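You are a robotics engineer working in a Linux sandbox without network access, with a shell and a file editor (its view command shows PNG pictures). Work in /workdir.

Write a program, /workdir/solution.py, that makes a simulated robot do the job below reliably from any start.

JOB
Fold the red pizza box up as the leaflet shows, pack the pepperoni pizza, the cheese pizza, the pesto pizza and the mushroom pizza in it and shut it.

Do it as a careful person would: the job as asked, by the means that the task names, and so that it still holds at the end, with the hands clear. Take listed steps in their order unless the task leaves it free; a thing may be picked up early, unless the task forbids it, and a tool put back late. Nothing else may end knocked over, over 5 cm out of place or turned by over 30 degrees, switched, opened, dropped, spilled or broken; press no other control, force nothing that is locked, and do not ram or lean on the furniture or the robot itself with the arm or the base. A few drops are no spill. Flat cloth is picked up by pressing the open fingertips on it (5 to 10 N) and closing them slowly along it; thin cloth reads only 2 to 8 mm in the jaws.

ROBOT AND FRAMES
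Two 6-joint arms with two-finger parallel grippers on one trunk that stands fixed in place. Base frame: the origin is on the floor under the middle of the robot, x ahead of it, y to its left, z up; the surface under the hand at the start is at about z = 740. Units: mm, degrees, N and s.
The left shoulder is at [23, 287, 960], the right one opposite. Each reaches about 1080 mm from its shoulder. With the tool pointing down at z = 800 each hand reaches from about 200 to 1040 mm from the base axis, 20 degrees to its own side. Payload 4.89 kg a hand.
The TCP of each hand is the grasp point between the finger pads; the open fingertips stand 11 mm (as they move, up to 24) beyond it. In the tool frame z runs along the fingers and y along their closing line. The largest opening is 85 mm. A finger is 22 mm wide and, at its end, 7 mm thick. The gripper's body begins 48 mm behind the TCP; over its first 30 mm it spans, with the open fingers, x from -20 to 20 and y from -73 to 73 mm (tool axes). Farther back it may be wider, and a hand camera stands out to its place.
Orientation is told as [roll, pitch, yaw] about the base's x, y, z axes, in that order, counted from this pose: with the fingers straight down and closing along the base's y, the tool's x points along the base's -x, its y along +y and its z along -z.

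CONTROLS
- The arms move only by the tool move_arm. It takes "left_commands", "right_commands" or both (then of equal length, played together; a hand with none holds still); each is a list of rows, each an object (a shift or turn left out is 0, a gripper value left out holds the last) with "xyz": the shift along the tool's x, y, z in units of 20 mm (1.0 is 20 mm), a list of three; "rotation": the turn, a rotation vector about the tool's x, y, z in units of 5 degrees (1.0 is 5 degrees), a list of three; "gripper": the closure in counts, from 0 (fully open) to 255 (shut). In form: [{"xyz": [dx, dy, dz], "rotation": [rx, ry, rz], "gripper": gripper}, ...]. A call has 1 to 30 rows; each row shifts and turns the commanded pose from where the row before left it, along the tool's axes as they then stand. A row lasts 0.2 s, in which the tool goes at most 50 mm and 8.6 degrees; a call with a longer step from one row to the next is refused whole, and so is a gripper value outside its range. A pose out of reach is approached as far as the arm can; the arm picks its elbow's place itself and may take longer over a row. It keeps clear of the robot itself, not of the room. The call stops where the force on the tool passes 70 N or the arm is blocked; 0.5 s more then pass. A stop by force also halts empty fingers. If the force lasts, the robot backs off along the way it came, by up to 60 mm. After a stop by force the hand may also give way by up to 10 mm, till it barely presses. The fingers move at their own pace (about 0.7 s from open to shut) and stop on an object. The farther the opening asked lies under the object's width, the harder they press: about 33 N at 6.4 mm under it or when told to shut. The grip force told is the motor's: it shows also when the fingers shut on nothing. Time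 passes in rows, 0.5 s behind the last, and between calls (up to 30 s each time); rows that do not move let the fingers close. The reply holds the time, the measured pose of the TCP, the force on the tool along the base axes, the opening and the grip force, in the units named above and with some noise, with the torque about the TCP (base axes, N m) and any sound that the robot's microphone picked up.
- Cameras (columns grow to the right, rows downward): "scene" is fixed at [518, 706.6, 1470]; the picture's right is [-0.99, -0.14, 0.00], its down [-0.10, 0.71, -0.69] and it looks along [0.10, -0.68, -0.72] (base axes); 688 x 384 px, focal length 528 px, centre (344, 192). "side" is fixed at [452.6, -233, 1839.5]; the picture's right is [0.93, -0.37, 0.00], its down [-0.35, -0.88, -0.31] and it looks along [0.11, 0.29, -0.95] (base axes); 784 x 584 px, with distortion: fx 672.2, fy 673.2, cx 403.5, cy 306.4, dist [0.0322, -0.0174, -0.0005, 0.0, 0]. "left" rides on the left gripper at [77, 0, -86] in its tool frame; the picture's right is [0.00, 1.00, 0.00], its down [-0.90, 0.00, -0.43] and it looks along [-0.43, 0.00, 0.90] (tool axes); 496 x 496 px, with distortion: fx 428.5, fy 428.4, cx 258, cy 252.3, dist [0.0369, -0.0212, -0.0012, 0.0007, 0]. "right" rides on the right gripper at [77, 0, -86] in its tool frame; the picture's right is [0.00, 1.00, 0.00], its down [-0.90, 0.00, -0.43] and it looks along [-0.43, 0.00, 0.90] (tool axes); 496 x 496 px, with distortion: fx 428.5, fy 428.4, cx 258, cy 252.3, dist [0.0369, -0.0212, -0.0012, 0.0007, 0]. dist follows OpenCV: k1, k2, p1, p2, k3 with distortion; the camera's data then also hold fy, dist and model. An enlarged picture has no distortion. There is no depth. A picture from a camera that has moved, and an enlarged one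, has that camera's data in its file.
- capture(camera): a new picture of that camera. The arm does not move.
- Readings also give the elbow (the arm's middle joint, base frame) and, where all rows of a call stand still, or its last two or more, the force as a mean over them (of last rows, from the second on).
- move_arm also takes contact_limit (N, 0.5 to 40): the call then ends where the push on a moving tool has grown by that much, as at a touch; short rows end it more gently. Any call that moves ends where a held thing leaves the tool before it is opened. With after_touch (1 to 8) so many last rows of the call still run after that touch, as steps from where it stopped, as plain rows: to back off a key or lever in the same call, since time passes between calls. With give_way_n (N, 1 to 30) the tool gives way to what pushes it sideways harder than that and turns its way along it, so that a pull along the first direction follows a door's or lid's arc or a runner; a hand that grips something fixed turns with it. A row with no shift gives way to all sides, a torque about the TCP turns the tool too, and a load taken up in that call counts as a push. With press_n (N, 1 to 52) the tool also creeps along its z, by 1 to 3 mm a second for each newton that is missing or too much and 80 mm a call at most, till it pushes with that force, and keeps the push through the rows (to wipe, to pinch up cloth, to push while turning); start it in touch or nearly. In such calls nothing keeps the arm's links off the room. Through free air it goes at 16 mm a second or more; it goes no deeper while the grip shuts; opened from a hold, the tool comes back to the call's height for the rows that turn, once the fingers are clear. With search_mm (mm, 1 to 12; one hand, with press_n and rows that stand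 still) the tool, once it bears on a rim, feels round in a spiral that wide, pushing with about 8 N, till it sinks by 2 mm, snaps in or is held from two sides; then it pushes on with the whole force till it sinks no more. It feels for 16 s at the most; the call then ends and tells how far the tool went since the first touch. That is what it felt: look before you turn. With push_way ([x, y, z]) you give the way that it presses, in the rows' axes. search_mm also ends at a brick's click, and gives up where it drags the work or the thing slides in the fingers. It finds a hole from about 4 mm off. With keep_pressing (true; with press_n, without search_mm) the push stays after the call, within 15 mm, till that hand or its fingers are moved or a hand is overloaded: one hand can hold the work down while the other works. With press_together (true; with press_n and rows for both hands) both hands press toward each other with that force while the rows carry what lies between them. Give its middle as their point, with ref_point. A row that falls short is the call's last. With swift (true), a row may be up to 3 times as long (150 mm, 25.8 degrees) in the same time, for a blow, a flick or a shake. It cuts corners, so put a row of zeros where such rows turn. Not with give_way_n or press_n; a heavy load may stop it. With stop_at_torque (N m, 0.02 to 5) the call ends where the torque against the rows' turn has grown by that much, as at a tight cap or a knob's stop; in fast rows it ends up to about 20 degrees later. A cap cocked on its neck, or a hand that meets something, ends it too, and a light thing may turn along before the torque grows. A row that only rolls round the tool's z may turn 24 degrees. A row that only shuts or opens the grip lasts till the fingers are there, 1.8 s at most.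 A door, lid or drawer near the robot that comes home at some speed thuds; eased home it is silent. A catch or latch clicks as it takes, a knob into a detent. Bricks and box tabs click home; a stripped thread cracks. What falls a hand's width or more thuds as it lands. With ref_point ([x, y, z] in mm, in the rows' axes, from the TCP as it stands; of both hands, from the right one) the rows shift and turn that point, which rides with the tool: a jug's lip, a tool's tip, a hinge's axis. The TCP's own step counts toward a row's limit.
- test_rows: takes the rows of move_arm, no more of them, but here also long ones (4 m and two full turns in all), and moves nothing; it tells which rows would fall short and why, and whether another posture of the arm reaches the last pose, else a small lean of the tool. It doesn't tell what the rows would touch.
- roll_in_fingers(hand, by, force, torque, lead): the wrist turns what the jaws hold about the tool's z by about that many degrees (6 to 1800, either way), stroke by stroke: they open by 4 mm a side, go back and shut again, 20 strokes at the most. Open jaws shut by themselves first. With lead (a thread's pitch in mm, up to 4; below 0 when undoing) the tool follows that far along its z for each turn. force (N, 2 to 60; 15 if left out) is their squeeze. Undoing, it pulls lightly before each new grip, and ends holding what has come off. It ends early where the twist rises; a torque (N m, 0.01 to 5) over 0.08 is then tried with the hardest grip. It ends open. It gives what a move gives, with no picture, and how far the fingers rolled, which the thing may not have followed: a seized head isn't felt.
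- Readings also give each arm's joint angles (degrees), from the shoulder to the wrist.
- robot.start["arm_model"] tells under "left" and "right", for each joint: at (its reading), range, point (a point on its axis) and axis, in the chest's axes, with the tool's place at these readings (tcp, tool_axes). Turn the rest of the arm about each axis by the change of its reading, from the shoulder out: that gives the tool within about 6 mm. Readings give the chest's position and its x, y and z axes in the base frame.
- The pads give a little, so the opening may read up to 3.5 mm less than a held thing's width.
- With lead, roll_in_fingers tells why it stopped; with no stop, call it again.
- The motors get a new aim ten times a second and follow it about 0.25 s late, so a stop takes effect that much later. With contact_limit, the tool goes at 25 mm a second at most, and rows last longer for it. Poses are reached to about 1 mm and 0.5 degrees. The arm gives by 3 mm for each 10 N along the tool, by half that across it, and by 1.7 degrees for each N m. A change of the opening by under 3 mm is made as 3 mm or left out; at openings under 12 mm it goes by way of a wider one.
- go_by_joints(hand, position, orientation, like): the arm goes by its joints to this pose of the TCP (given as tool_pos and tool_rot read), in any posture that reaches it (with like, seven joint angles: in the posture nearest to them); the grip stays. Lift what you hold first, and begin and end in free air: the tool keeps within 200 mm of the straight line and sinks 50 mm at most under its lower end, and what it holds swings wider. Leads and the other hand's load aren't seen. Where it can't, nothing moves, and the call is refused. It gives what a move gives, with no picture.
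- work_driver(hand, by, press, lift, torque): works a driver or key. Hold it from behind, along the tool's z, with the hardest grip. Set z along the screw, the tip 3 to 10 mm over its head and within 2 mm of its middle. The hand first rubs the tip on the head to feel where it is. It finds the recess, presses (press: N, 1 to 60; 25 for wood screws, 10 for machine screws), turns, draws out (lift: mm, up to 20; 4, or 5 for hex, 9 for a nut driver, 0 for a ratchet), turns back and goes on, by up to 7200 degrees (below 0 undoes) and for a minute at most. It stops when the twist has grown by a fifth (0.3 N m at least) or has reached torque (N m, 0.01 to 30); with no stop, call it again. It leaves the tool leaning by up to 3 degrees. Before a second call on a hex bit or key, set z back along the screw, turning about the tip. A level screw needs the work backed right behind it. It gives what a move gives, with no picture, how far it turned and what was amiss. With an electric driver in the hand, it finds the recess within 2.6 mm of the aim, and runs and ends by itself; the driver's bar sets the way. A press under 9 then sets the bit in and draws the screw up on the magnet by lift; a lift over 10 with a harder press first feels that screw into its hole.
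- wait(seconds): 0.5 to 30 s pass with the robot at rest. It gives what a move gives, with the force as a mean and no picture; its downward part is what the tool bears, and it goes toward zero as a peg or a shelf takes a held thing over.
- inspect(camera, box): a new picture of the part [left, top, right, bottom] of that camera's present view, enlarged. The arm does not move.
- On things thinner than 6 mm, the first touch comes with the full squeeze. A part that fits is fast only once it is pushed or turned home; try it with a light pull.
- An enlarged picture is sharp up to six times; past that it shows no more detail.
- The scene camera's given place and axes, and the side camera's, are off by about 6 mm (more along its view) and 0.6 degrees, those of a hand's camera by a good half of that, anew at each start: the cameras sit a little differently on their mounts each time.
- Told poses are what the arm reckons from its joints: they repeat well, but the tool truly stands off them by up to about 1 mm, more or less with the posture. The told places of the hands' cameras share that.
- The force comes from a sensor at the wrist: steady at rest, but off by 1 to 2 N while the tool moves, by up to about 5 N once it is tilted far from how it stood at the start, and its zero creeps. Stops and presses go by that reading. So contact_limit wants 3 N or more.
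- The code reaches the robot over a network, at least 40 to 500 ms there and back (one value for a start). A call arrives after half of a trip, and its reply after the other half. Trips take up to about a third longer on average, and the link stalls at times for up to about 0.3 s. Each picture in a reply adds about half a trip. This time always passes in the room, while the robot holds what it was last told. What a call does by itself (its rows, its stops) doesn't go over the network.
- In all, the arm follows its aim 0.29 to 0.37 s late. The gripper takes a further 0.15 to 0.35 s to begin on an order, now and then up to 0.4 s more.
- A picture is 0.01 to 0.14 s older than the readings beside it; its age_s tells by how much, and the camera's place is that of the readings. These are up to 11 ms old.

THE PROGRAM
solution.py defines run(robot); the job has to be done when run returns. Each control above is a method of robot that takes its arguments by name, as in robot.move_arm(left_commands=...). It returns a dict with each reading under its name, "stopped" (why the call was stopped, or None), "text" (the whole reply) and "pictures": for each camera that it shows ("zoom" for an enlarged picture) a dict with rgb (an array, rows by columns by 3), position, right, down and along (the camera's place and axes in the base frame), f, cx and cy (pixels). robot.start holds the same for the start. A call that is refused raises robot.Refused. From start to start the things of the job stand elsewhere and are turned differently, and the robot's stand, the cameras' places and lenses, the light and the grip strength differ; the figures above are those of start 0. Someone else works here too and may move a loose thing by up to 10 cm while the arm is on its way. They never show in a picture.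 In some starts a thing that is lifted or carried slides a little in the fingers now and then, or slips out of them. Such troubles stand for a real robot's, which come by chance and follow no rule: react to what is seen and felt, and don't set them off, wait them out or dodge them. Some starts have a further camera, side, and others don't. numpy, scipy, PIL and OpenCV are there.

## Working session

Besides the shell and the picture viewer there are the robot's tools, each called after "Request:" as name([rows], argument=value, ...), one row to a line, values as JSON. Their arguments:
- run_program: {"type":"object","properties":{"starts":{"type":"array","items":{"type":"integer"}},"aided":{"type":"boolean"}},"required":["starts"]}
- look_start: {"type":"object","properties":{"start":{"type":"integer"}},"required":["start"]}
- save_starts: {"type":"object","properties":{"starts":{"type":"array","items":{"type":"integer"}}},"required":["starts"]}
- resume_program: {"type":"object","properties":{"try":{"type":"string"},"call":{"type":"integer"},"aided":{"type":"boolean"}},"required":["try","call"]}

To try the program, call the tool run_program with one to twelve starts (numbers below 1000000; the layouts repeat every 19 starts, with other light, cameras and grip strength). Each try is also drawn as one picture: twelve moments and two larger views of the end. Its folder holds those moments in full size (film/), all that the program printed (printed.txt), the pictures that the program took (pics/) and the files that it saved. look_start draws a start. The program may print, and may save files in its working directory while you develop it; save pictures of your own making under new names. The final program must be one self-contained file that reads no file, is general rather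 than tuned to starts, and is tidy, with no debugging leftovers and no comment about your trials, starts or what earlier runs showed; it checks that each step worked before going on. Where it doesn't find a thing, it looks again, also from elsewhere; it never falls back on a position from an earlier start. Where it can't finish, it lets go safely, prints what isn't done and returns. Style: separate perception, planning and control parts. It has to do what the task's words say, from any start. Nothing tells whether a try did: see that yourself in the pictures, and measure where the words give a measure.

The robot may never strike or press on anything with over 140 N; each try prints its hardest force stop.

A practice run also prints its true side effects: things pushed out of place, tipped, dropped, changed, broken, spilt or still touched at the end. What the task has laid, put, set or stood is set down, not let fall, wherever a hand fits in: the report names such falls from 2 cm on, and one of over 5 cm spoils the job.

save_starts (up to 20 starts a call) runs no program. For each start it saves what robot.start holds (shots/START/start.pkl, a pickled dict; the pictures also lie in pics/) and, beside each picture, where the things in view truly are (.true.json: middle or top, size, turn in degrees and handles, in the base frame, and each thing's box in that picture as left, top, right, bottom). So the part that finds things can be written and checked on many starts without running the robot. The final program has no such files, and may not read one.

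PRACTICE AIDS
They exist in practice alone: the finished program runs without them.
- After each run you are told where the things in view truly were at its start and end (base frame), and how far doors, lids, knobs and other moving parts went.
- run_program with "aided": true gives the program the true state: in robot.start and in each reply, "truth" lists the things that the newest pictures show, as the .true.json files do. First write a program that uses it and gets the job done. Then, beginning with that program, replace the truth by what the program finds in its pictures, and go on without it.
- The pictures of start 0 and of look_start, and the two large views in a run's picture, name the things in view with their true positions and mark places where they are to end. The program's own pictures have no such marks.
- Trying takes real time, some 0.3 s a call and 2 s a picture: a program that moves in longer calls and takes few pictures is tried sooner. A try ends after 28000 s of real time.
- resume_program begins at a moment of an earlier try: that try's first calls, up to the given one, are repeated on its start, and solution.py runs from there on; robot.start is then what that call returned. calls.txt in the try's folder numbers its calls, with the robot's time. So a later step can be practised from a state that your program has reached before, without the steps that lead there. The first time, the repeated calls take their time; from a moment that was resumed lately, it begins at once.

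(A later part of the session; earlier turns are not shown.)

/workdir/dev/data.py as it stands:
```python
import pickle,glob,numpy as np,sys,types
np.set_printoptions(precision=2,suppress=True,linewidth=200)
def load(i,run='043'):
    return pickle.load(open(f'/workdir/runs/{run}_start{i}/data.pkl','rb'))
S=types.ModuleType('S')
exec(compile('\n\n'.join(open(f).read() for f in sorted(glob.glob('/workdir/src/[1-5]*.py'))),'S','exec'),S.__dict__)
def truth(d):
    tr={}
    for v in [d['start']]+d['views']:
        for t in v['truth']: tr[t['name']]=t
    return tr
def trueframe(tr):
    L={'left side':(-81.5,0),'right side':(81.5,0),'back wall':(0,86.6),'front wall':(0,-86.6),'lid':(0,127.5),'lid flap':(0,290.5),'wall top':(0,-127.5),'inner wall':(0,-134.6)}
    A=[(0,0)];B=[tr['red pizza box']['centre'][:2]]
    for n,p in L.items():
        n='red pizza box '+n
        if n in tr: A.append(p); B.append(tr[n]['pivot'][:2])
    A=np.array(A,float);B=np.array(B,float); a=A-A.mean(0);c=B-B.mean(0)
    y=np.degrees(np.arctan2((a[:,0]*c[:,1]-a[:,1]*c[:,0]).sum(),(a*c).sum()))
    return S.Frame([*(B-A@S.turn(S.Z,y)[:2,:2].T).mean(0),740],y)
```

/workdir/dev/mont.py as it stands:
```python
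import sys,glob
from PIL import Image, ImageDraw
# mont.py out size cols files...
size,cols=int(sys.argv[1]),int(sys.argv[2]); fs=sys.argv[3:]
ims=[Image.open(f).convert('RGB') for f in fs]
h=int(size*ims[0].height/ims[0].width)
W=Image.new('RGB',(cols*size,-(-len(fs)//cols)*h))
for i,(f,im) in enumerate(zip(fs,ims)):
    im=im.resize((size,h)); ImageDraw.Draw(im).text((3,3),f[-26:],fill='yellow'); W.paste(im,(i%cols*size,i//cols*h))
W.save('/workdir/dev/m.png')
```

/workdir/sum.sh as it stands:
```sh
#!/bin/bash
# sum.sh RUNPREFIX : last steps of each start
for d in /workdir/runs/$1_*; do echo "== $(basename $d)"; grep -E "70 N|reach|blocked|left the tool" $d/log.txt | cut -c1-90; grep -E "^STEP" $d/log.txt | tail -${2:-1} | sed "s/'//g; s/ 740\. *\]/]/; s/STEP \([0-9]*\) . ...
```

```bash
cd /workdir && ./sum.sh 061
```

```text
== 061_start10
0 0 t 0.0 [591.2  55.2] -0.7 {}
Not done: laying the box ready, folding the sides, folding the back ears, folding the front ears, rolling the front wall, locking the front wall, raising the back wall, folding the lid's wings, folding the lid's flap, packing the pizzas, shutting the lid; the flat box is not to be seen.
== 061_start11
   17 reach_over l [-123.8  150.    58.4] [ 0.3  0.4 -0.2] 0.0 33.3  box [-1.7 -0.9] 0.0
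   18 reach_over r [ 105.1 -154.4   58.2] [-0.7 -0.1  0.2] 0.0 31.3  box [-1.7 -1. ] 0.0
 FIT reach_over err [1.8 1.9] 0.2  sp [0.3 0.2 0.1] [40] 
11 394 t 1088.8 [592.1  74.3] -1.3 {rbe: 89, bw: 87, rs: 89, rw: 91, lid: 94, lbe: 89, lw: 94, ls: 89, rfe: 90, fw: 89, wt: 90, iw: 89, lfe: 90, flap: 85}
The box is folded, packed and shut.
== 061_start14
   17 reach_over l [-124.6  149.3   59. ] [-0.2  0.6 -0.2] 0.0 15.3  box [-0.  -0.4] -0.1
   18 reach_over r [126.6 149.6  57.8] [-0.2  0.9 -0.3] 0.0 16.7  box [-0.  -0.4] -0.1
 FIT reach_over err [0.  0.9] 0.3  sp [0.2 0.3 0.1] [40] 
   50 reach_over l [-125.   148.8   57. ] [ 0.4  1.  -0.1] 0.0 14.9  box [-0.6 -0.2] -0.1
   51 reach_over r [ 105.3 -154.    57.1] [ 0.2  0.5 -0.5] 0.0 17.0  box [-0.6 -0.2] -0.0
 FIT reach_over err [0.3 0.7] 0.2  sp [0.3 0.2 0.1] [39] 
   # stopped in row 24 (left hand): the held thing left the tool; the commanded pose is no
11 426 t 1159.7 [589.1  47. ] -2.0 {lw: 91, lid: 94, lbe: 89, flap: 85, bw: 87, rw: 96, ls: 89, rbe: 89, rs: 89, fw: 89, wt: 91, iw: 88, rfe: 90, lfe: 90}
The box is folded, packed and shut.
== 061_start16
   17 reach_over l [-125.4  148.9   58.1] [-0.2  0.6  0.3] 0.0 29.9  box [ 0.1 -0.2] -0.0
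   18 reach_over r [ 103.4 -154.3   58.7] [-0.   0.4  0. ] 0.0 29.8  box [ 0.  -0.1] -0.0
 FIT reach_over err [0.6 0.8] 0.2  sp [0.2 0.2 0.1] [38] 
   # stopped in row 9 (right hand): the held thing left the tool; the commanded pose is no
   # stopped in row 29 (left hand): the held thing left the tool; the commanded pose is no
11 398 t 1139.8 [587.1  39.3] 0.1 {ls: 89, lfe: 90, lbe: 89, fw: 89, wt: 90, bw: 87, iw: 89, rs: 89, rfe: 90, lw: 97, rbe: 89, lid: 94, rw: 92, flap: 85}
The box is folded, packed and shut.
== 061_start8
   17 reach_over l [-127.2  149.9   58. ] [ 0.3  0.3 -0.3] 0.0 19.7  box [ 1.3 -0.8] -0.2
   18 reach_over r [125.  149.6  57.8] [-0.2 -1.  -0.2] 0.0 27.7  box [ 1.3 -0.8] -0.2
 FIT reach_over err [-0.4  1.7] 0.4  sp [0.3 0.2 0.1] [37] 
   48 reach_over l [-125.3  151.8   58.3] [ 0.3 -0.2 -0.4] 0.0 29.1  box [ 0.1 -1.8] -0.0
   49 reach_over r [ 103.6 -152.9   57.7] [-0.3  0.  -0.5] 0.0 27.7  box [ 0.1 -1.7] -0.1
 FIT reach_over err [-0.3  2.8] 0.3  sp [0.3 0.2 0.1] [38] 
   # stopped in row 8 (right hand): the held thing left the tool; the commanded pose is no
11 413 t 1045.8 [590.1  37.7] 0.6 {ls: 89, bw: 87, fw: 89, lbe: 89, rs: 89, lfe: 90, wt: 90, rbe: 89, iw: 88, rfe: 90, rw: 89, lid: 94, lw: 91, flap: 86}
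The box is folded, packed and shut.
== 061_start9
   17 reach_over l [-126.3  150.9   58.7] [0.2 0.5 0.1] 0.0 14.6  box [ 1.  -1.1] 0.1
   18 reach_over r [125.2 150.2  58.8] [ 0.1  0.1 -0.2] 0.0 19.1  box [ 1.  -1.1] 0.1
 FIT reach_over err [-0.6  0.5] 0.1  sp [0.3 0.2 0.1] [38] 
   47 reach_over l [-124.3  149.1   57.6] [ 0.2  0.3 -0.2] 0.0 17.2  box [-0.2 -1.6] 0.1
   48 reach_over r [ 103.  -153.    58.9] [ 0.   0.  -0.4] 0.0 19.5  box [-0.3 -1.6] -0.1
 FIT reach_over err [0.4 2. ] 0.3  sp [0.3 0.2 0.1] [41] 
1 86 t 205.9 [586.6  60.6] -0.3 {}
Not done: folding the sides, folding the back ears, folding the front ears, rolling the front wall, locking the front wall, raising the back wall, folding the lid's wings, folding the lid's flap, packing the pizzas, shutting the lid; the right side does not stay up.
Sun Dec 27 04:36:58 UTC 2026
```

```bash
cd /workdir && sed -n '/STEP 1/,$p' runs/061_start9/log.txt | cut -c1-200; sed -n '/STEP 1/,/STEP 2/p' runs/061_start8/log.txt | cut -c1-200; ls runs/061_start10/pics; python3 dev/mont.py 400 4 runs/061_start10/pics/*.png
```

```text
STEP 1 folding the sides call 86 t 205.9 [586.6  60.6 740. ] -0.3 {}
   # stopped in row 7 (right hand): the force on the tool changed by as much as was asked; the commanded pose now lies on the row's line, as far along as the tool got
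   88 touch r [  0.7 -18.9   8.4] [ 0.2 -0.4  0.6] 0.0 13.8  box [-0.8 -0.7] -0.1
 FIT look err [0.8 0.3] 0.1  sp [0.1 0.2 0. ] [184] 
   95 lift l [142.   -7.9  10.4] [ 0.2 -0.2 -0.3] 0.0 17.6  box [-0.8 -0.2] -0.1
   96 touch l [142.3  -7.9   0.2] [-0.2  0.2  0.6] 0.0 17.1  box [-0.8 -0.2] -0.1
   97 lift l [133.7  -8.5   2.2] [0.2 0.3 0.6] 0.0 17.4  box [-0.8 -0.2] -0.1
   98 lift l [107.9  -7.6  22.2] [ 0.3  0.1 -0.7] 0.0 17.7  box [-1.  -0.3] 0.1
   99 lift l [121.1  -9.1  42.1] [0.3 0.3 0.1] 0.0 17.3  box [-1.  -0.3] 0.1
 FIT look err [0.8 0.5] -0.1 {'rs': (-0.3, 0.1)} sp [0.1 0.2 0.  0.7] [184] 
   102 lift l [142.   -8.5  10.3] [ 0.2 -0.   0.4] 0.0 19.3  box [-0.8 -0.5] 0.1
   103 touch l [142.1  -8.9   0.9] [-0.5  0.1 -0. ] 0.0 19.3  box [-0.8 -0.5] 0.1
   104 lift l [134.2  -9.1   2.5] [-0.5  0.  -0.5] 0.0 19.5  box [-0.8 -0.5] 0.1
   105 lift l [107.3  -7.7  20.7] [-0.1  0.2 -0.6] 0.0 19.4  box [-0.8 -0.5] 0.1
   106 lift l [121.2  -8.9  42.2] [-0.2  0.6 -0.1] 0.0 19.8  box [-0.8 -0.5] 0.1
 FIT look err [0.6 0.5] -0.0 {'rs': (-0.3, 0.1)} sp [0.1 0.2 0.  0.7] [183] 
   109 lift l [141.9  -8.7  10.2] [-0.4  0.3 -0. ] 0.0 19.2  box [-0.6 -0.5] 0.0
   110 touch l [142.7  -8.7   0.6] [0.4 0.9 0.1] 0.0 19.6  box [-0.6 -0.5] 0.0
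   111 lift l [134.3  -8.5   2.8] [-0.   0.3  0.4] 0.0 19.7  box [-0.6 -0.5] 0.0
   112 lift l [105.9  -7.1  19.2] [ 0.4  0.1 -0.4] 0.0 19.0  box [-0.6 -0.5] 0.0
   113 lift l [120.9  -8.4  42. ] [ 0.4  0.3 -0.3] 0.0 19.1  box [-0.6 -0.5] 0.0
 FIT look err [0.7 0.5] -0.0 {'rs': (-0.3, 0.1)} sp [0.1 0.2 0.  0.7] [183] 
   116 lift l [142.3  -8.8  11. ] [0.4 0.  0. ] 0.0 15.7  box [-0.7 -0.5] 0.0
   117 touch l [142.4  -9.    1. ] [ 0.1 -0.4  0.4] 0.0 16.0  box [-0.7 -0.5] 0.0
   118 lift l [134.4  -8.7   2.6] [-0.3  0.1  0.3] 0.0 16.1  box [-0.7 -0.5] 0.0
   119 lift l [106.6  -7.3  17.6] [ 0.5  0.1 -0.6] 0.0 15.7  box [-1.7 -0.5] 0.0
   120 lift l [121.7  -9.2  43.2] [-0.6  0.4 -0.7] 0.0 16.0  box [-1.7 -0.5] 0.0
 FIT look err [0.6 0.4] 0.1 {'rs': (-0.8, 0.1)} sp [0.1 0.2 0.  0.7] [183] 
STEP 1 folding the sides call 86 t 207.7 [591.2  41.4 740. ] -0.2 {}
   # stopped in row 7 (right hand): the force on the tool changed by as much as was asked; the commanded pose now lies on the row's line, as far along as the tool got
   88 touch r [  0.7 -15.2   8.8] [-0.  -0.7  0.9] 0.0 25.5  box [-0.7 -1.5] 0.0
 FIT look err [0.5 1. ] 0.0  sp [0.1 0.2 0. ] [175] 
   95 lift l [139.3  -9.1   8.2] [ 0.4 -0.8  0.5] 0.0 20.2  box [-0.5 -1. ] -0.0
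   # stopped in row 7 (left hand): the force on the tool changed by as much as was asked; the commanded pose now lies on the row's line, as far along as the tool got
   96 touch l [138.8  -9.    1.1] [-0.5 -1.   1.4] 0.0 19.3  box [-0.5 -1. ] -0.0
   97 lift l [133.8  -9.4   1. ] [ 5.  -0.4  4.8] 0.0 25.6  box [-0.5 -1. ] -0.0
   98 lift l [118.3  -9.3  25.9] [19.  -3.2 14.5] 0.0 25.8 {'rs': 48} box [-2.3 -0.8] 0.5
   99 lift l [123.6 -10.5  36.8] [-2.3 -0.4  0.4] 0.0 19.6 {'rs': 21} box [-2.3 -0.8] 0.5
   101 fold_sides l [70.  45.2 21.3] [ 7.3  1.  11.7] 0.0 25.8 {'rs': 142, 'rbe': -17, 'rfe': -17} box [-2.3 -0.8] 0.5
   103 fold_sides l [122.8  44.5  98.9] [-0.6  0.3 -0.3] 0.0 19.9 {'rs': 86, 'rbe': -11, 'rfe': -11} box [-2.3 -0.8] 0.5
 FIT look err [0.5 0.7] 0.0 {'rs': (89.8, 85.8)} sp [0.1 0.2 0.  0.3] [158] 
   106 lift l [-139.    -9.2    3.4] [-0.2  0.2  0.1] 0.0 27.1  box [-0.5 -0.7] -0.0
   # stopped in row 4 (left hand): the force on the tool changed by as much as was asked; the commanded pose now lies on the row's line, as far along as the tool got
   107 touch l [-138.2   -8.9    0.7] [-0.7  0.2  1.4] 0.0 27.3  box [-0.5 -0.7] -0.0
   108 lift l [-132.7   -9.8    0.6] [-4.8 -0.4  5.3] 0.0 26.5  box [-0.5 -0.7] -0.0
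   109 lift l [-118.8   -9.2   23.7] [-17.6   1.    8.5] 0.0 26.3 {'ls': 46} box [ 1.7 -0.9] -0.0
   110 lift l [-123.6   -8.6   37.4] [ 1.7  0.9 -2.4] 0.0 27.2 {'ls': 19} box [ 1.7 -0.9] -0.0
   112 fold_sides l [-67.3  45.9  20.5] [-9.3  2.5 13.6] 0.0 25.6 {'ls': 145, 'lbe': -24, 'lfe': -24} box [ 1.9 -1.1] -0.4
   114 fold_sides l [-123.3   46.1   99.2] [-0.5  0.3 -0.4] 0.0 27.0 {'ls': 87, 'lbe': -13, 'lfe': -13} box [ 1.9 -1.1] -0.4
 FIT look err [0.7 0.6] 0.0 {'rs': (89.7, 85.8), 'ls': (89.4, 86.9)} sp [0.3 0.2 0.1 0.4 0.7] [117] 
STEP 2 folding the back ears call 116 t 299.8 [591.8  41.2 740. ] 0.0 {'ls': 87, 'lbe': -13, 'rs': 86, 'lfe': -13, 'rbe': -11, 'rfe': -11}
STEP 10 shutting the lid call 384 t 973.8 [590.8  43.8 740. ] 0.7 {'ls': 89, 'bw': 40, 'fw': 89, 'lbe': 89, 'rs': 89, 'lfe': 90, 'wt': 90, 'rbe': 89, 'iw': 88, 'rfe': 90, 'rw': 89, 'lw': 91, 'flap': 5
 FIT look err [1.9 0.1] -0.3  sp [0.2 0.1 0.1] [118] 
   387 swing_lid_over r [  2.  -87.8  51.5] [ 0.2 -0.8 -0.6] 0.0 26.0  box [-1.8 -0.1] 0.2
   # stopped in row 9 (right hand): the force on the tool changed by as much as was asked; the commanded pose now lies on the row's line, as far along as the tool got
   388 touch r [  1.8 -88.   42.5] [-0.8 -0.8  1. ] 0.0 26.1  box [-1.8 -0.1] 0.2
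   392 swing_lid_over l [-0.7  5.2 94.6] [-0.9  1.  -2.7] 0.0 25.1 {'bw': 91, 'lid': 60} box [-1.6 -0.2] 0.1
   394 tuck_flap r [  1.4 -68.8  77.5] [-0.2  0.5  0.9] 85.2 0.0 {'lid': 64} box [-1.6 -1.2] 0.1
   395 tuck_flap l [ -0.3 110.3  29.3] [-0.1 -0.4 -1.9] 0.0 29.3  box [-1.6 -1.2] 0.1
   396 tuck_flap r [  0.9 -76.8  56.1] [-0.7  0.1  1.3] 85.2 0.1 {'lid': 75} box [-1.6 -1.2] 0.1
   397 tuck_flap l [ 0.  98.6 29.5] [-0.8  0.3 -2.5] 0.0 29.1  box [-1.6 -1.2] 0.1
   398 tuck_flap r [  1.7 -58.8  70. ] [-1.2 -1.2  1.5] 50.8 0.8 {'bw': 89, 'lid': 76} box [-2.  -2.5] -0.0
   399 tuck_flap r [  1.7 -42.8  64.2] [-0.3 -5.   2.2] 51.2 2.2 {'bw': 85, 'lid': 80, 'flap': 104} box [-2.  -1.9] -0.0
   400 tuck_flap r [  1.7 -43.8  50.6] [-0.7 -4.6  1.7] 51.2 2.7 {'lid': 85, 'flap': 108} box [-2.  -1.9] -0.2
   401 tuck_flap l [  0.2 100.6  29.8] [-0.8  1.9 -2.1] 0.0 25.4 {'flap': 100} box [-1.9  1.1] -0.0
   402 tuck_flap r [  2.1 -72.7  56.6] [-0.2 -0.9  0.7] 63.9 0.0 {'flap': 89} box [-2.7 -6.2] 0.1
   403 press_lid_home r [  2.2 -73.9  53.4] [ 0.1 -1.5  1.8] 63.9 0.1 {'lid': 88} box [-2.7 -6.2] 0.1
   404 press_lid_home r [  2.4 -74.5  46.3] [-0.6 -0.3  2.5] 64.4 0.1 {'lid': 91} box [-2.7 -6.2] 0.1
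   405 press_lid_home r [  2.7 -74.6  41.7] [-0.2 -1.5  2. ] 63.9 0.0 {'lid': 93, 'flap': 86} box [-2.7 -6.2] 0.1
   406 press_lid_home r [  2.3 -74.7  39.5] [ 0.3 -1.2  2.8] 64.4 0.3  box [-2.7 -6.2] 0.1
   408 press_lid_home r [  2.  -74.8 161. ] [-0.7 -1.   0.7] 63.9 0.1 {'bw': 87} box [-2.5 -6.3] -0.0
   409 press_lid_home l [  1.2 165.4 146.6] [-1.1 -0.4 -2.3] 0.0 28.6  box [-2.7 -6.2] 0.1
 FIT look err [ 1.7 -0. ] -0.1 {'bw': (86.6, 87.0), 'lid': (92.6, 93.8)} sp [0.2 0.1 0.1 0.3 0.3] [200] 
STEP 11 end call 413 t 1045.8 [590.1  37.7 740. ] 0.6 {'ls': 89, 'bw': 87, 'fw': 89, 'lbe': 89, 'rs': 89, 'lfe': 90, 'wt': 90, 'rbe': 89, 'iw': 88, 'rfe': 90, 'rw': 89, 'lid': 94, 'lw': 91, 'flap': 86
000_left.json
000_left.png
000_right.json
000_right.png
000_scene.json
000_scene.png
000_side.json
000_side.png
002_left.json
002_left.png
003_right.json
003_right.png
006_left.json
006_left.png
007_right.json
007_right.png
010_left.json
010_left.png
011_right.json
011_right.png
```

View /workdir/dev/m.png

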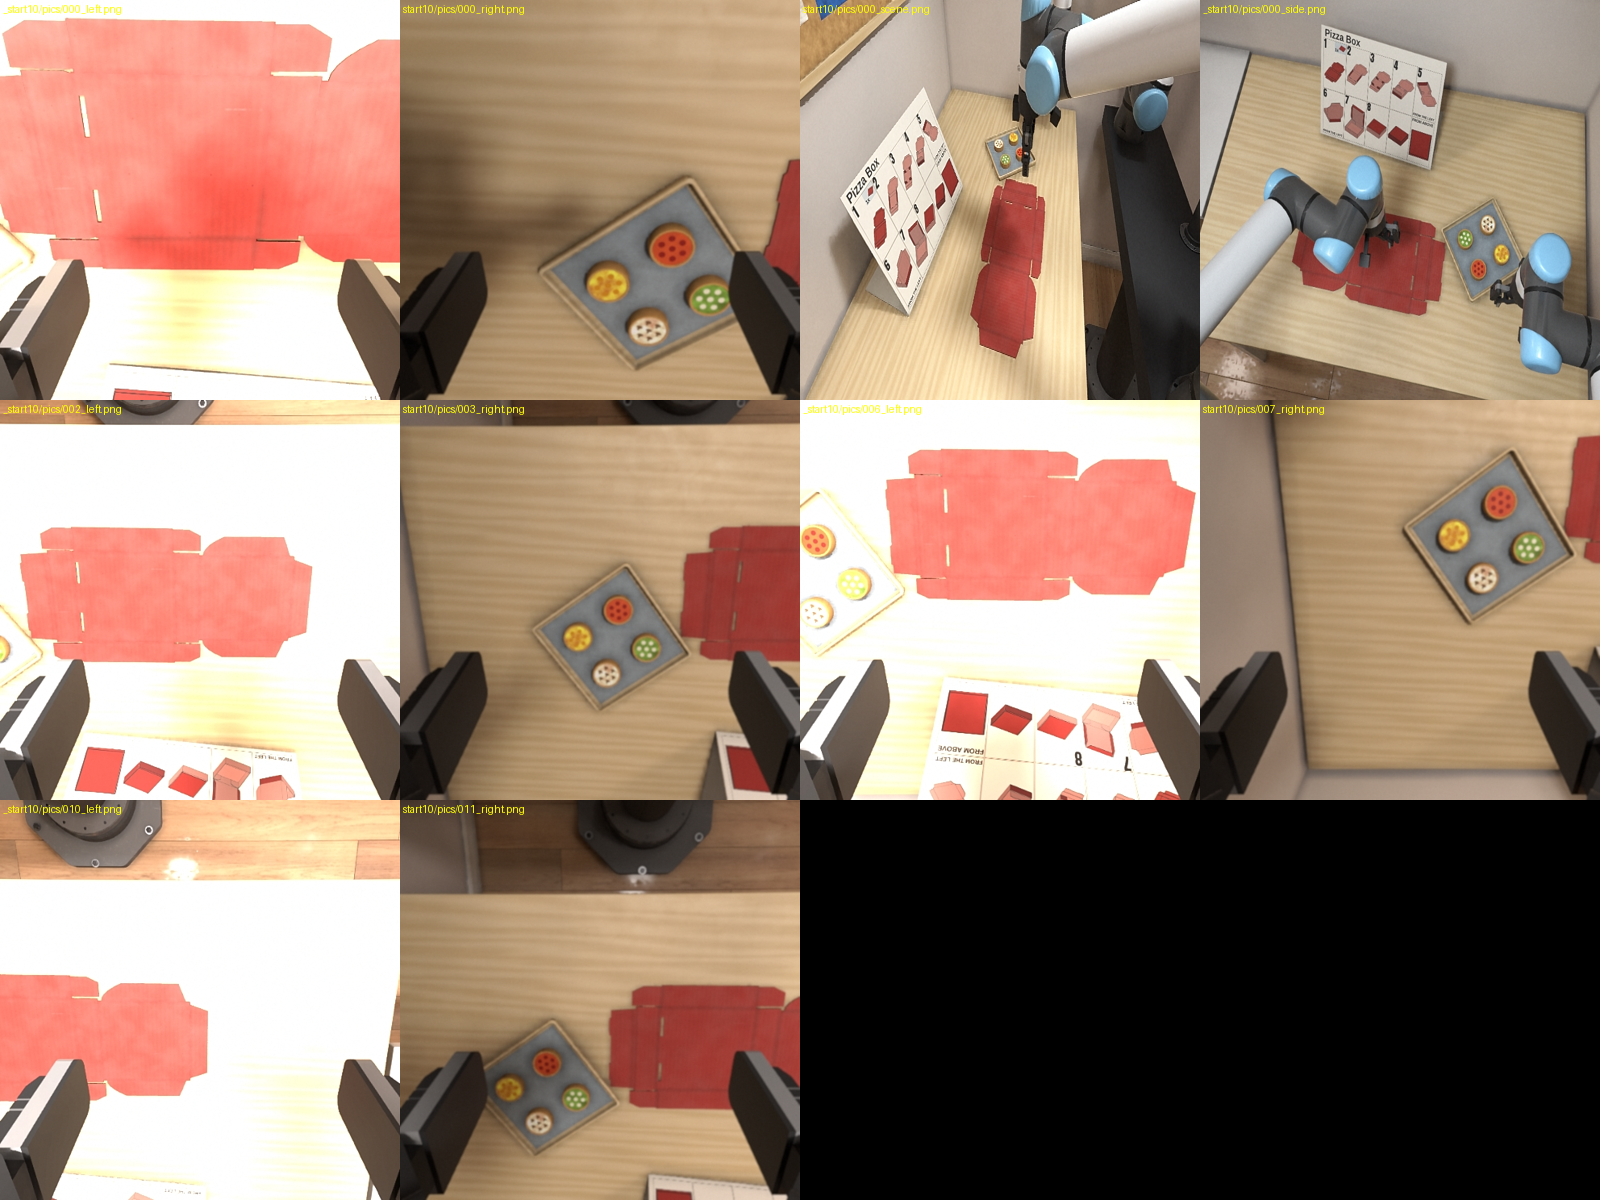

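```bash
cd /workdir && sed -n '1,/STEP 1/p' runs/061_start9/log.txt | cut -c1-200; sed -n 60,96p runs/061_start9/calls.txt | cut -c1-200
```

```text
STEP 0 laying the box ready call 0 t 0.0 [432.8 139.9 740. ] -92.1 {}
 FIT learn_seat err [-0.9  1.1] -0.0  sp [0.1 0.1 0. ] [114, 137, 202, 150, 126, 187] [ 1.6  3.   0.9 -0.1 -0.  -0.1]
   17 reach_over l [-126.3  150.9   58.7] [0.2 0.5 0.1] 0.0 14.6  box [ 1.  -1.1] 0.1
   18 reach_over r [125.2 150.2  58.8] [ 0.1  0.1 -0.2] 0.0 19.1  box [ 1.  -1.1] 0.1
 FIT reach_over err [-0.6  0.5] 0.1  sp [0.3 0.2 0.1] [38] 
   20 slide l [-126.3  150.8   11. ] [-0.2  0.5  0.3] 0.0 14.2 r [125.4 149.8  11.1] [-0.1  0.1 -0.1] 0.0 19.5  box [ 1.  -1.1] 0.1
   # stopped in row 10 (left hand): the force on the tool changed by as much as was asked; the commanded pose now lies on the row's line, as far along as the tool got
   21 touch l [-126.   151.    -0.1] [ 0.3 -0.1  0.7] 0.0 13.8  box [ 1.  -1.1] 0.1
   # stopped in row 11 (right hand): the force on the tool changed by as much as was asked; the commanded pose now lies on the row's line, as far along as the tool got
   22 touch r [125.5 149.8  -0.8] [ 0.3 -0.3  0.8] 0.0 19.6  box [ 1.  -1.1] 0.1
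   28 slide l [-104.8  138.1   -0.1] [0.4 3.6 5.5] 0.0 14.1 r [105.9 139.7  -1.2] [ 0.1 -1.9  2.3] 0.0 19.2  box [ 18.4 133.4] 53.1
   29 slide l [-114.3  142.7    1.9] [-0.   0.5  0. ] 0.0 14.4 r [117.  144.4   2.4] [-0.2 -0.2 -0.3] 0.0 19.6  box [-1.5 -1.2] -0.4
   30 slide l [-115.5  141.8  152.1] [-0.4 -0.3  0.6] 0.0 13.7 r [116.4 145.  151.9] [-0.3 -0.8  0.6] 0.0 19.2  box [-1.5 -1.2] -0.4
 FIT learn_seat err [0.3 1.6] 0.1  sp [0.1 0.1 0. ] [118, 140, 212, 136, 132, 158] [ 2.6  2.   0.6 -0.2 -0.1 -0.2]
   47 reach_over l [-124.3  149.1   57.6] [ 0.2  0.3 -0.2] 0.0 17.2  box [-0.2 -1.6] 0.1
   48 reach_over r [ 103.  -153.    58.9] [ 0.   0.  -0.4] 0.0 19.5  box [-0.3 -1.6] -0.1
 FIT reach_over err [0.4 2. ] 0.3  sp [0.3 0.2 0.1] [41] 
   50 slide l [-124.   148.7    9.6] [ 0.2 -0.1  0.1] 0.0 17.5 r [ 102.7 -153.8   10.7] [-0.  -0.2 -0.5] 0.0 19.4  box [-0.3 -1.6] -0.1
   # stopped in row 9 (left hand): the force on the tool changed by as much as was asked; the commanded pose now lies on the row's line, as far along as the tool got
   51 touch l [-123.7  148.8   -0.1] [-0.3 -0.1  0.4] 0.0 17.4  box [-0.3 -1.6] -0.1
   # stopped in row 10 (right hand): the force on the tool changed by as much as was asked; the commanded pose now lies on the row's line, as far along as the tool got
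   52 touch r [ 102.9 -153.7   -0.7] [-0.  -0.3  0.1] 0.0 19.3  box [-0.3 -1.6] -0.1
   58 slide l [-104.1  138.1    0. ] [-0.1 -1.8  4.5] 0.0 17.6 r [  94.6 -142.8   -1. ] [-2.5 -1.3  2.9] 0.0 18.8  box [ 50.7 -33.2] 38.4
   59 slide l [-113.4  143.5    2.2] [-0.6 -0.1  0.1] 0.0 17.5 r [ 101.9 -149.3    2.8] [-0.5 -0.   0. ] 0.0 18.9  box [-3.4  0.6] -0.3
   60 slide l [-115.3  144.2  152.2] [-0.8  0.4  0.5] 0.0 17.5 r [ 100.6 -149.3  152.7] [-0.8 -0.2  0.2] 0.0 19.5  box [-3.4  0.6] -0.3
 FIT learn_seat err [ 1.3 -0.6] -0.2  sp [0.  0.1 0. ] [133, 154, 214, 155, 151, 176] [-3.2 -2.6 -7.3  0.3 -0.1 -0. ]
 FIT learn_seat err [1.  0.7] -0.1  sp [0.1 0.1 0. ] [131, 127, 236, 142, 143, 175] [ 2.6  2.3  0.4 -0.1 -0.2 -0.2]
STEP 1 folding the sides call 86 t 205.9 [586.6  60.6 740. ] -0.3 {}
60 163.6 s move_arm
61 166.2 s move_arm
62 169.5 s move_arm
63 169.5 s capture
64 171.6 s move_arm
65 171.7 s capture
66 175.0 s move_arm
67 175.0 s capture
68 178.3 s move_arm
69 178.4 s capture
70 180.3 s move_arm
71 180.3 s capture
72 183.8 s move_arm
73 183.9 s capture
74 187.9 s move_arm
75 191.3 s move_arm
76 191.4 s capture
77 193.5 s move_arm
78 193.5 s capture
79 196.8 s move_arm
80 196.9 s capture
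81 200.2 s move_arm
82 200.2 s capture
83 202.3 s move_arm
84 202.4 s capture
85 205.9 s move_arm
86 205.9 s capture
87 211.8 s move_arm
88 213.8 s move_arm
89 216.9 s move_arm
90 218.7 s move_arm
91 220.4 s move_arm
92 221.8 s move_arm
93 224.5 s move_arm
94 224.5 s capture
95 227.6 s move_arm
96 229.7 s move_arm
```

Request:
save_starts(starts=[100,101,102,103,104,105,106,107,108,109,110,111,112,113,114,115,116,117,118,119])

```text
shots/100: start.pkl, pics/000_scene.true.json, pics/000_right.true.json, pics/000_left.true.json, pics/000_side.true.json
shots/101: start.pkl, pics/000_scene.true.json, pics/000_right.true.json, pics/000_left.true.json, pics/000_side.true.json
shots/102: start.pkl, pics/000_scene.true.json, pics/000_right.true.json, pics/000_left.true.json, pics/000_side.true.json
shots/103: start.pkl, pics/000_scene.true.json, pics/000_right.true.json, pics/000_left.true.json, pics/000_side.true.json
shots/104: start.pkl, pics/000_scene.true.json, pics/000_right.true.json, pics/000_left.true.json, pics/000_side.true.json
shots/105: start.pkl, pics/000_scene.true.json, pics/000_right.true.json, pics/000_left.true.json, pics/000_side.true.json
shots/106: start.pkl, pics/000_scene.true.json, pics/000_right.true.json, pics/000_left.true.json, pics/000_side.true.json
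shots/107: start.pkl, pics/000_scene.true.json, pics/000_right.true.json, pics/000_left.true.json, pics/000_side.true.json
shots/108: start.pkl, pics/000_scene.true.json, pics/000_right.true.json, pics/000_left.true.json, pics/000_side.true.json
shots/109: start.pkl, pics/000_scene.true.json, pics/000_right.true.json, pics/000_left.true.json, pics/000_side.true.json
shots/110: start.pkl, pics/000_scene.true.json, pics/000_right.true.json, pics/000_left.true.json, pics/000_side.true.json
shots/111: start.pkl, pics/000_scene.true.json, pics/000_right.true.json, pics/000_left.true.json, pics/000_side.true.json
shots/112: start.pkl, pics/000_scene.true.json, pics/000_right.true.json, pics/000_left.true.json, pics/000_side.true.json
shots/113: start.pkl, pics/000_scene.true.json, pics/000_right.true.json, pics/000_left.true.json, pics/000_side.true.json
shots/114: start.pkl, pics/000_scene.true.json, pics/000_right.true.json, pics/000_left.true.json, pics/000_side.true.json
shots/115: start.pkl, pics/000_scene.true.json, pics/000_right.true.json, pics/000_left.true.json, pics/000_side.true.json
shots/116: start.pkl, pics/000_scene.true.json, pics/000_right.true.json, pics/000_left.true.json, pics/000_side.true.json
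shots/117: start.pkl, pics/000_scene.true.json, pics/000_right.true.json, pics/000_left.true.json, pics/000_side.true.json
shots/118: start.pkl, pics/000_scene.true.json, pics/000_right.true.json, pics/000_left.true.json, pics/000_side.true.json
shots/119: start.pkl, pics/000_scene.true.json, pics/000_right.true.json, pics/000_left.true.json, pics/000_side.true.json
```

Request:
save_starts(starts=[120,121,122,123,124,125,126,127,128,129,130,131,132,133,134,135,136,137,138,139])

```text
shots/120: start.pkl, pics/000_scene.true.json, pics/000_right.true.json, pics/000_left.true.json, pics/000_side.true.json
shots/121: start.pkl, pics/000_scene.true.json, pics/000_right.true.json, pics/000_left.true.json, pics/000_side.true.json
shots/122: start.pkl, pics/000_scene.true.json, pics/000_right.true.json, pics/000_left.true.json, pics/000_side.true.json
shots/123: start.pkl, pics/000_scene.true.json, pics/000_right.true.json, pics/000_left.true.json, pics/000_side.true.json
shots/124: start.pkl, pics/000_scene.true.json, pics/000_right.true.json, pics/000_left.true.json, pics/000_side.true.json
shots/125: start.pkl, pics/000_scene.true.json, pics/000_right.true.json, pics/000_left.true.json, pics/000_side.true.json
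shots/126: start.pkl, pics/000_scene.true.json, pics/000_right.true.json, pics/000_left.true.json, pics/000_side.true.json
shots/127: start.pkl, pics/000_scene.true.json, pics/000_right.true.json, pics/000_left.true.json, pics/000_side.true.json
shots/128: start.pkl, pics/000_scene.true.json, pics/000_right.true.json, pics/000_left.true.json, pics/000_side.true.json
shots/129: start.pkl, pics/000_scene.true.json, pics/000_right.true.json, pics/000_left.true.json, pics/000_side.true.json
shots/130: start.pkl, pics/000_scene.true.json, pics/000_right.true.json, pics/000_left.true.json, pics/000_side.true.json
shots/131: start.pkl, pics/000_scene.true.json, pics/000_right.true.json, pics/000_left.true.json, pics/000_side.true.json
shots/132: start.pkl, pics/000_scene.true.json, pics/000_right.true.json, pics/000_left.true.json, pics/000_side.true.json
shots/133: start.pkl, pics/000_scene.true.json, pics/000_right.true.json, pics/000_left.true.json, pics/000_side.true.json
shots/134: start.pkl, pics/000_scene.true.json, pics/000_right.true.json, pics/000_left.true.json, pics/000_side.true.json
shots/135: start.pkl, pics/000_scene.true.json, pics/000_right.true.json, pics/000_left.true.json, pics/000_side.true.json
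shots/136: start.pkl, pics/000_scene.true.json, pics/000_right.true.json, pics/000_left.true.json, pics/000_side.true.json
shots/137: start.pkl, pics/000_scene.true.json, pics/000_right.true.json, pics/000_left.true.json, pics/000_side.true.json
shots/138: start.pkl, pics/000_scene.true.json, pics/000_right.true.json, pics/000_left.true.json, pics/000_side.true.json
shots/139: start.pkl, pics/000_scene.true.json, pics/000_right.true.json, pics/000_left.true.json, pics/000_side.true.json
```

```bash
cd /workdir && python3 - <<'E'
import cv2,numpy as np,glob
ids=list(range(19))+list(range(100,140))
T=[]
for i in ids:
    r=[]
    for c in('left','right'):
        im=cv2.imread(f'shots/{i}/pics/000_{c}.png'); r.append(cv2.resize(im,(120,120),interpolation=cv2.INTER_AREA))
    t=np.hstack(r); cv2.putText(t,str(i),(2,12),0,.45,(255,0,0),1); T.append(np.pad(t,((2,2),(4,4),(0,0))))
T.append(T[0]*0)
cv2.imwrite('dev/m.png',np.vstack([np.hstack(T[k:k+6]) for k in range(0,60,6)]))
E
```

```text
(no output)
```

View /workdir/dev/m.png

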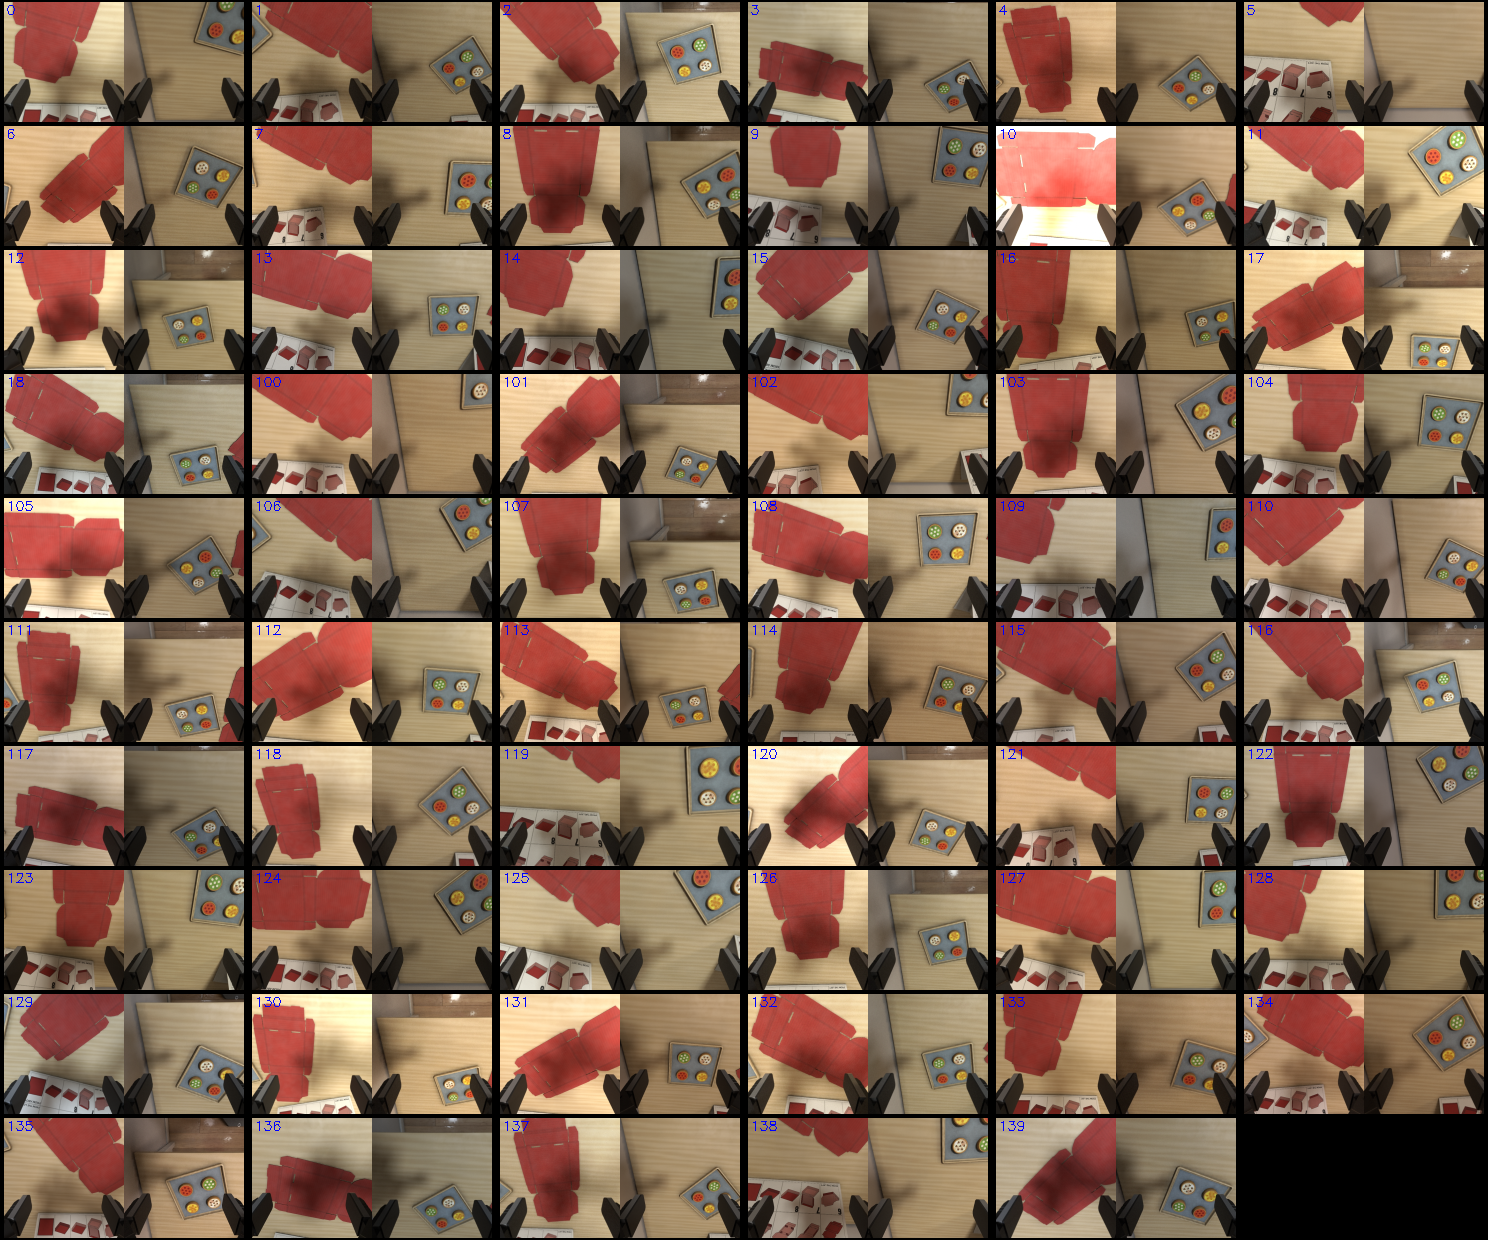

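```bash
cd /workdir && cat dev/t_shut.py | head -20; python3 - <<'E'
import cv2,numpy as np
for f in ['runs/061_start10/pics/002_left.png','runs/061_start10/pics/006_left.png','runs/061_start10/pics/000_left.png','shots/105/pics/000_left.png','shots/130/pics/000_left.png','shots/120/pics/000_left.png','shots/130/pics/000_right.png','shots/117/pics/000_left.png']:
    im=cv2.imread(f)[...,::-1].astype(float)
    card=(im[...,0]>1.45*im[...,1])&(im[...,0]>90); card=cv2.erode(card.astype(np.uint8),np.ones((7,7)))>0
    tab=(im[...,0]<1.35*im[...,1])&(im[...,1]>110)
    print(f[-32:], 'card',np.percentile(im[card],[5,50,99],axis=0).astype(int).tolist() if card.any() else '','table',np.percentile(im[tab],[5,50,95],axis=0).astype(int).tolist())
im=cv2.imread('runs/061_start10/pics/002_left.png')[...,::-1]
print(im[152:164,150].tolist()); print(im[318:330,150].tolist()); print(im[240,378:390].tolist())
E
```

```text
import sys,json,pickle,glob; sys.path.insert(0,'dev')
from data import *
from PIL import Image
def pic(f):
    p=json.load(open(f[:-3]+'json')); p={k:np.array(v) if isinstance(v,list) else v for k,v in p.items()}
    p['rgb']=np.array(Image.open(f).convert('RGB')); return p
if __name__=='__main__':
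  for s in (3,4,6):
    st=pickle.load(open(f'runs/059_start{s}/state10.pkl','rb')); seat=st[0]['seats']['right']
    v=[S.View(pic(sorted(glob.glob(f'runs/059_start{s}/pics/*right.png'))[-1]),seat)]
    b={**st[1][2],**dict.fromkeys(["back wall", "lid", "flap","left wing","right wing"], 90.0)}; cr=['back wall','lid']
    R=[S.rough_fit(v,S.Box(S.Frame(*st[1][:2]),{**b,**g}),cr) for g in [{}]+[{"back wall": wall, "lid": lid} for wall, lid in ((45, 0), (50, 40), (90, 20), (90, 55))]]
    print([(S.agreement(v,r),round(r.bends['back wall']),round(r.bends['lid'])) for r in R])
    f=S.fit_box(v,max(R,key=lambda r:S.agreement(v,r)),cr); print(s,[f.box.bends[c] for c in cr],f.spread,f.support)
ns/061_start10/pics/002_left.png card [[253, 107, 95], [255, 143, 127], [255, 163, 146]] table [[253, 217, 170], [255, 255, 255], [255, 255, 255]]
ns/061_start10/pics/006_left.png card [[240, 89, 77], [255, 138, 123], [255, 154, 138]] table [[253, 235, 188], [255, 255, 254], [255, 255, 255]]
ns/061_start10/pics/000_left.png card [[252, 97, 81], [255, 152, 135], [255, 171, 154]] table [[236, 211, 168], [255, 255, 254], [255, 255, 255]]
shots/105/pics/000_left.png card [[131, 52, 45], [201, 82, 74], [224, 96, 88]] table [[165, 136, 107], [254, 225, 179], [255, 255, 229]]
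shots/130/pics/000_left.png card [[147, 58, 50], [190, 79, 69], [205, 91, 82]] table [[168, 143, 105], [241, 215, 167], [255, 255, 216]]
shots/120/pics/000_left.png card [[104, 38, 32], [158, 64, 58], [226, 99, 92]] table [[188, 161, 125], [251, 225, 181], [255, 244, 209]]
shots/130/pics/000_right.png card [[166, 43, 25], [186, 74, 52], [237, 96, 66]] table [[138, 114, 85], [205, 172, 127], [237, 202, 154]]
shots/117/pics/000_left.png card [[99, 37, 35], [124, 49, 48], [150, 63, 62]] table [[150, 131, 107], [180, 161, 136], [214, 193, 167]]
[[255, 255, 255], [255, 255, 255], [255, 255, 255], [255, 255, 253], [255, 255, 245], [255, 250, 230], [243, 183, 159], [242, 150, 131], [252, 147, 130], [255, 148, 132], [255, 149, 133], [254, 148, 131]]
[[255, 146, 131], [255, 146, 132], [255, 146, 133], [255, 147, 133], [255, 148, 133], [249, 151, 135], [232, 162, 141], [255, 250, 230], [255, 254, 243], [255, 255, 251], [254, 254, 254], [255, 255, 255]]
[[255, 162, 145], [255, 161, 146], [255, 161, 146], [255, 164, 148], [254, 167, 151], [236, 165, 147], [248, 206, 190], [255, 254, 246], [255, 255, 253], [255, 255, 255], [255, 255, 255], [255, 255, 255]]
```

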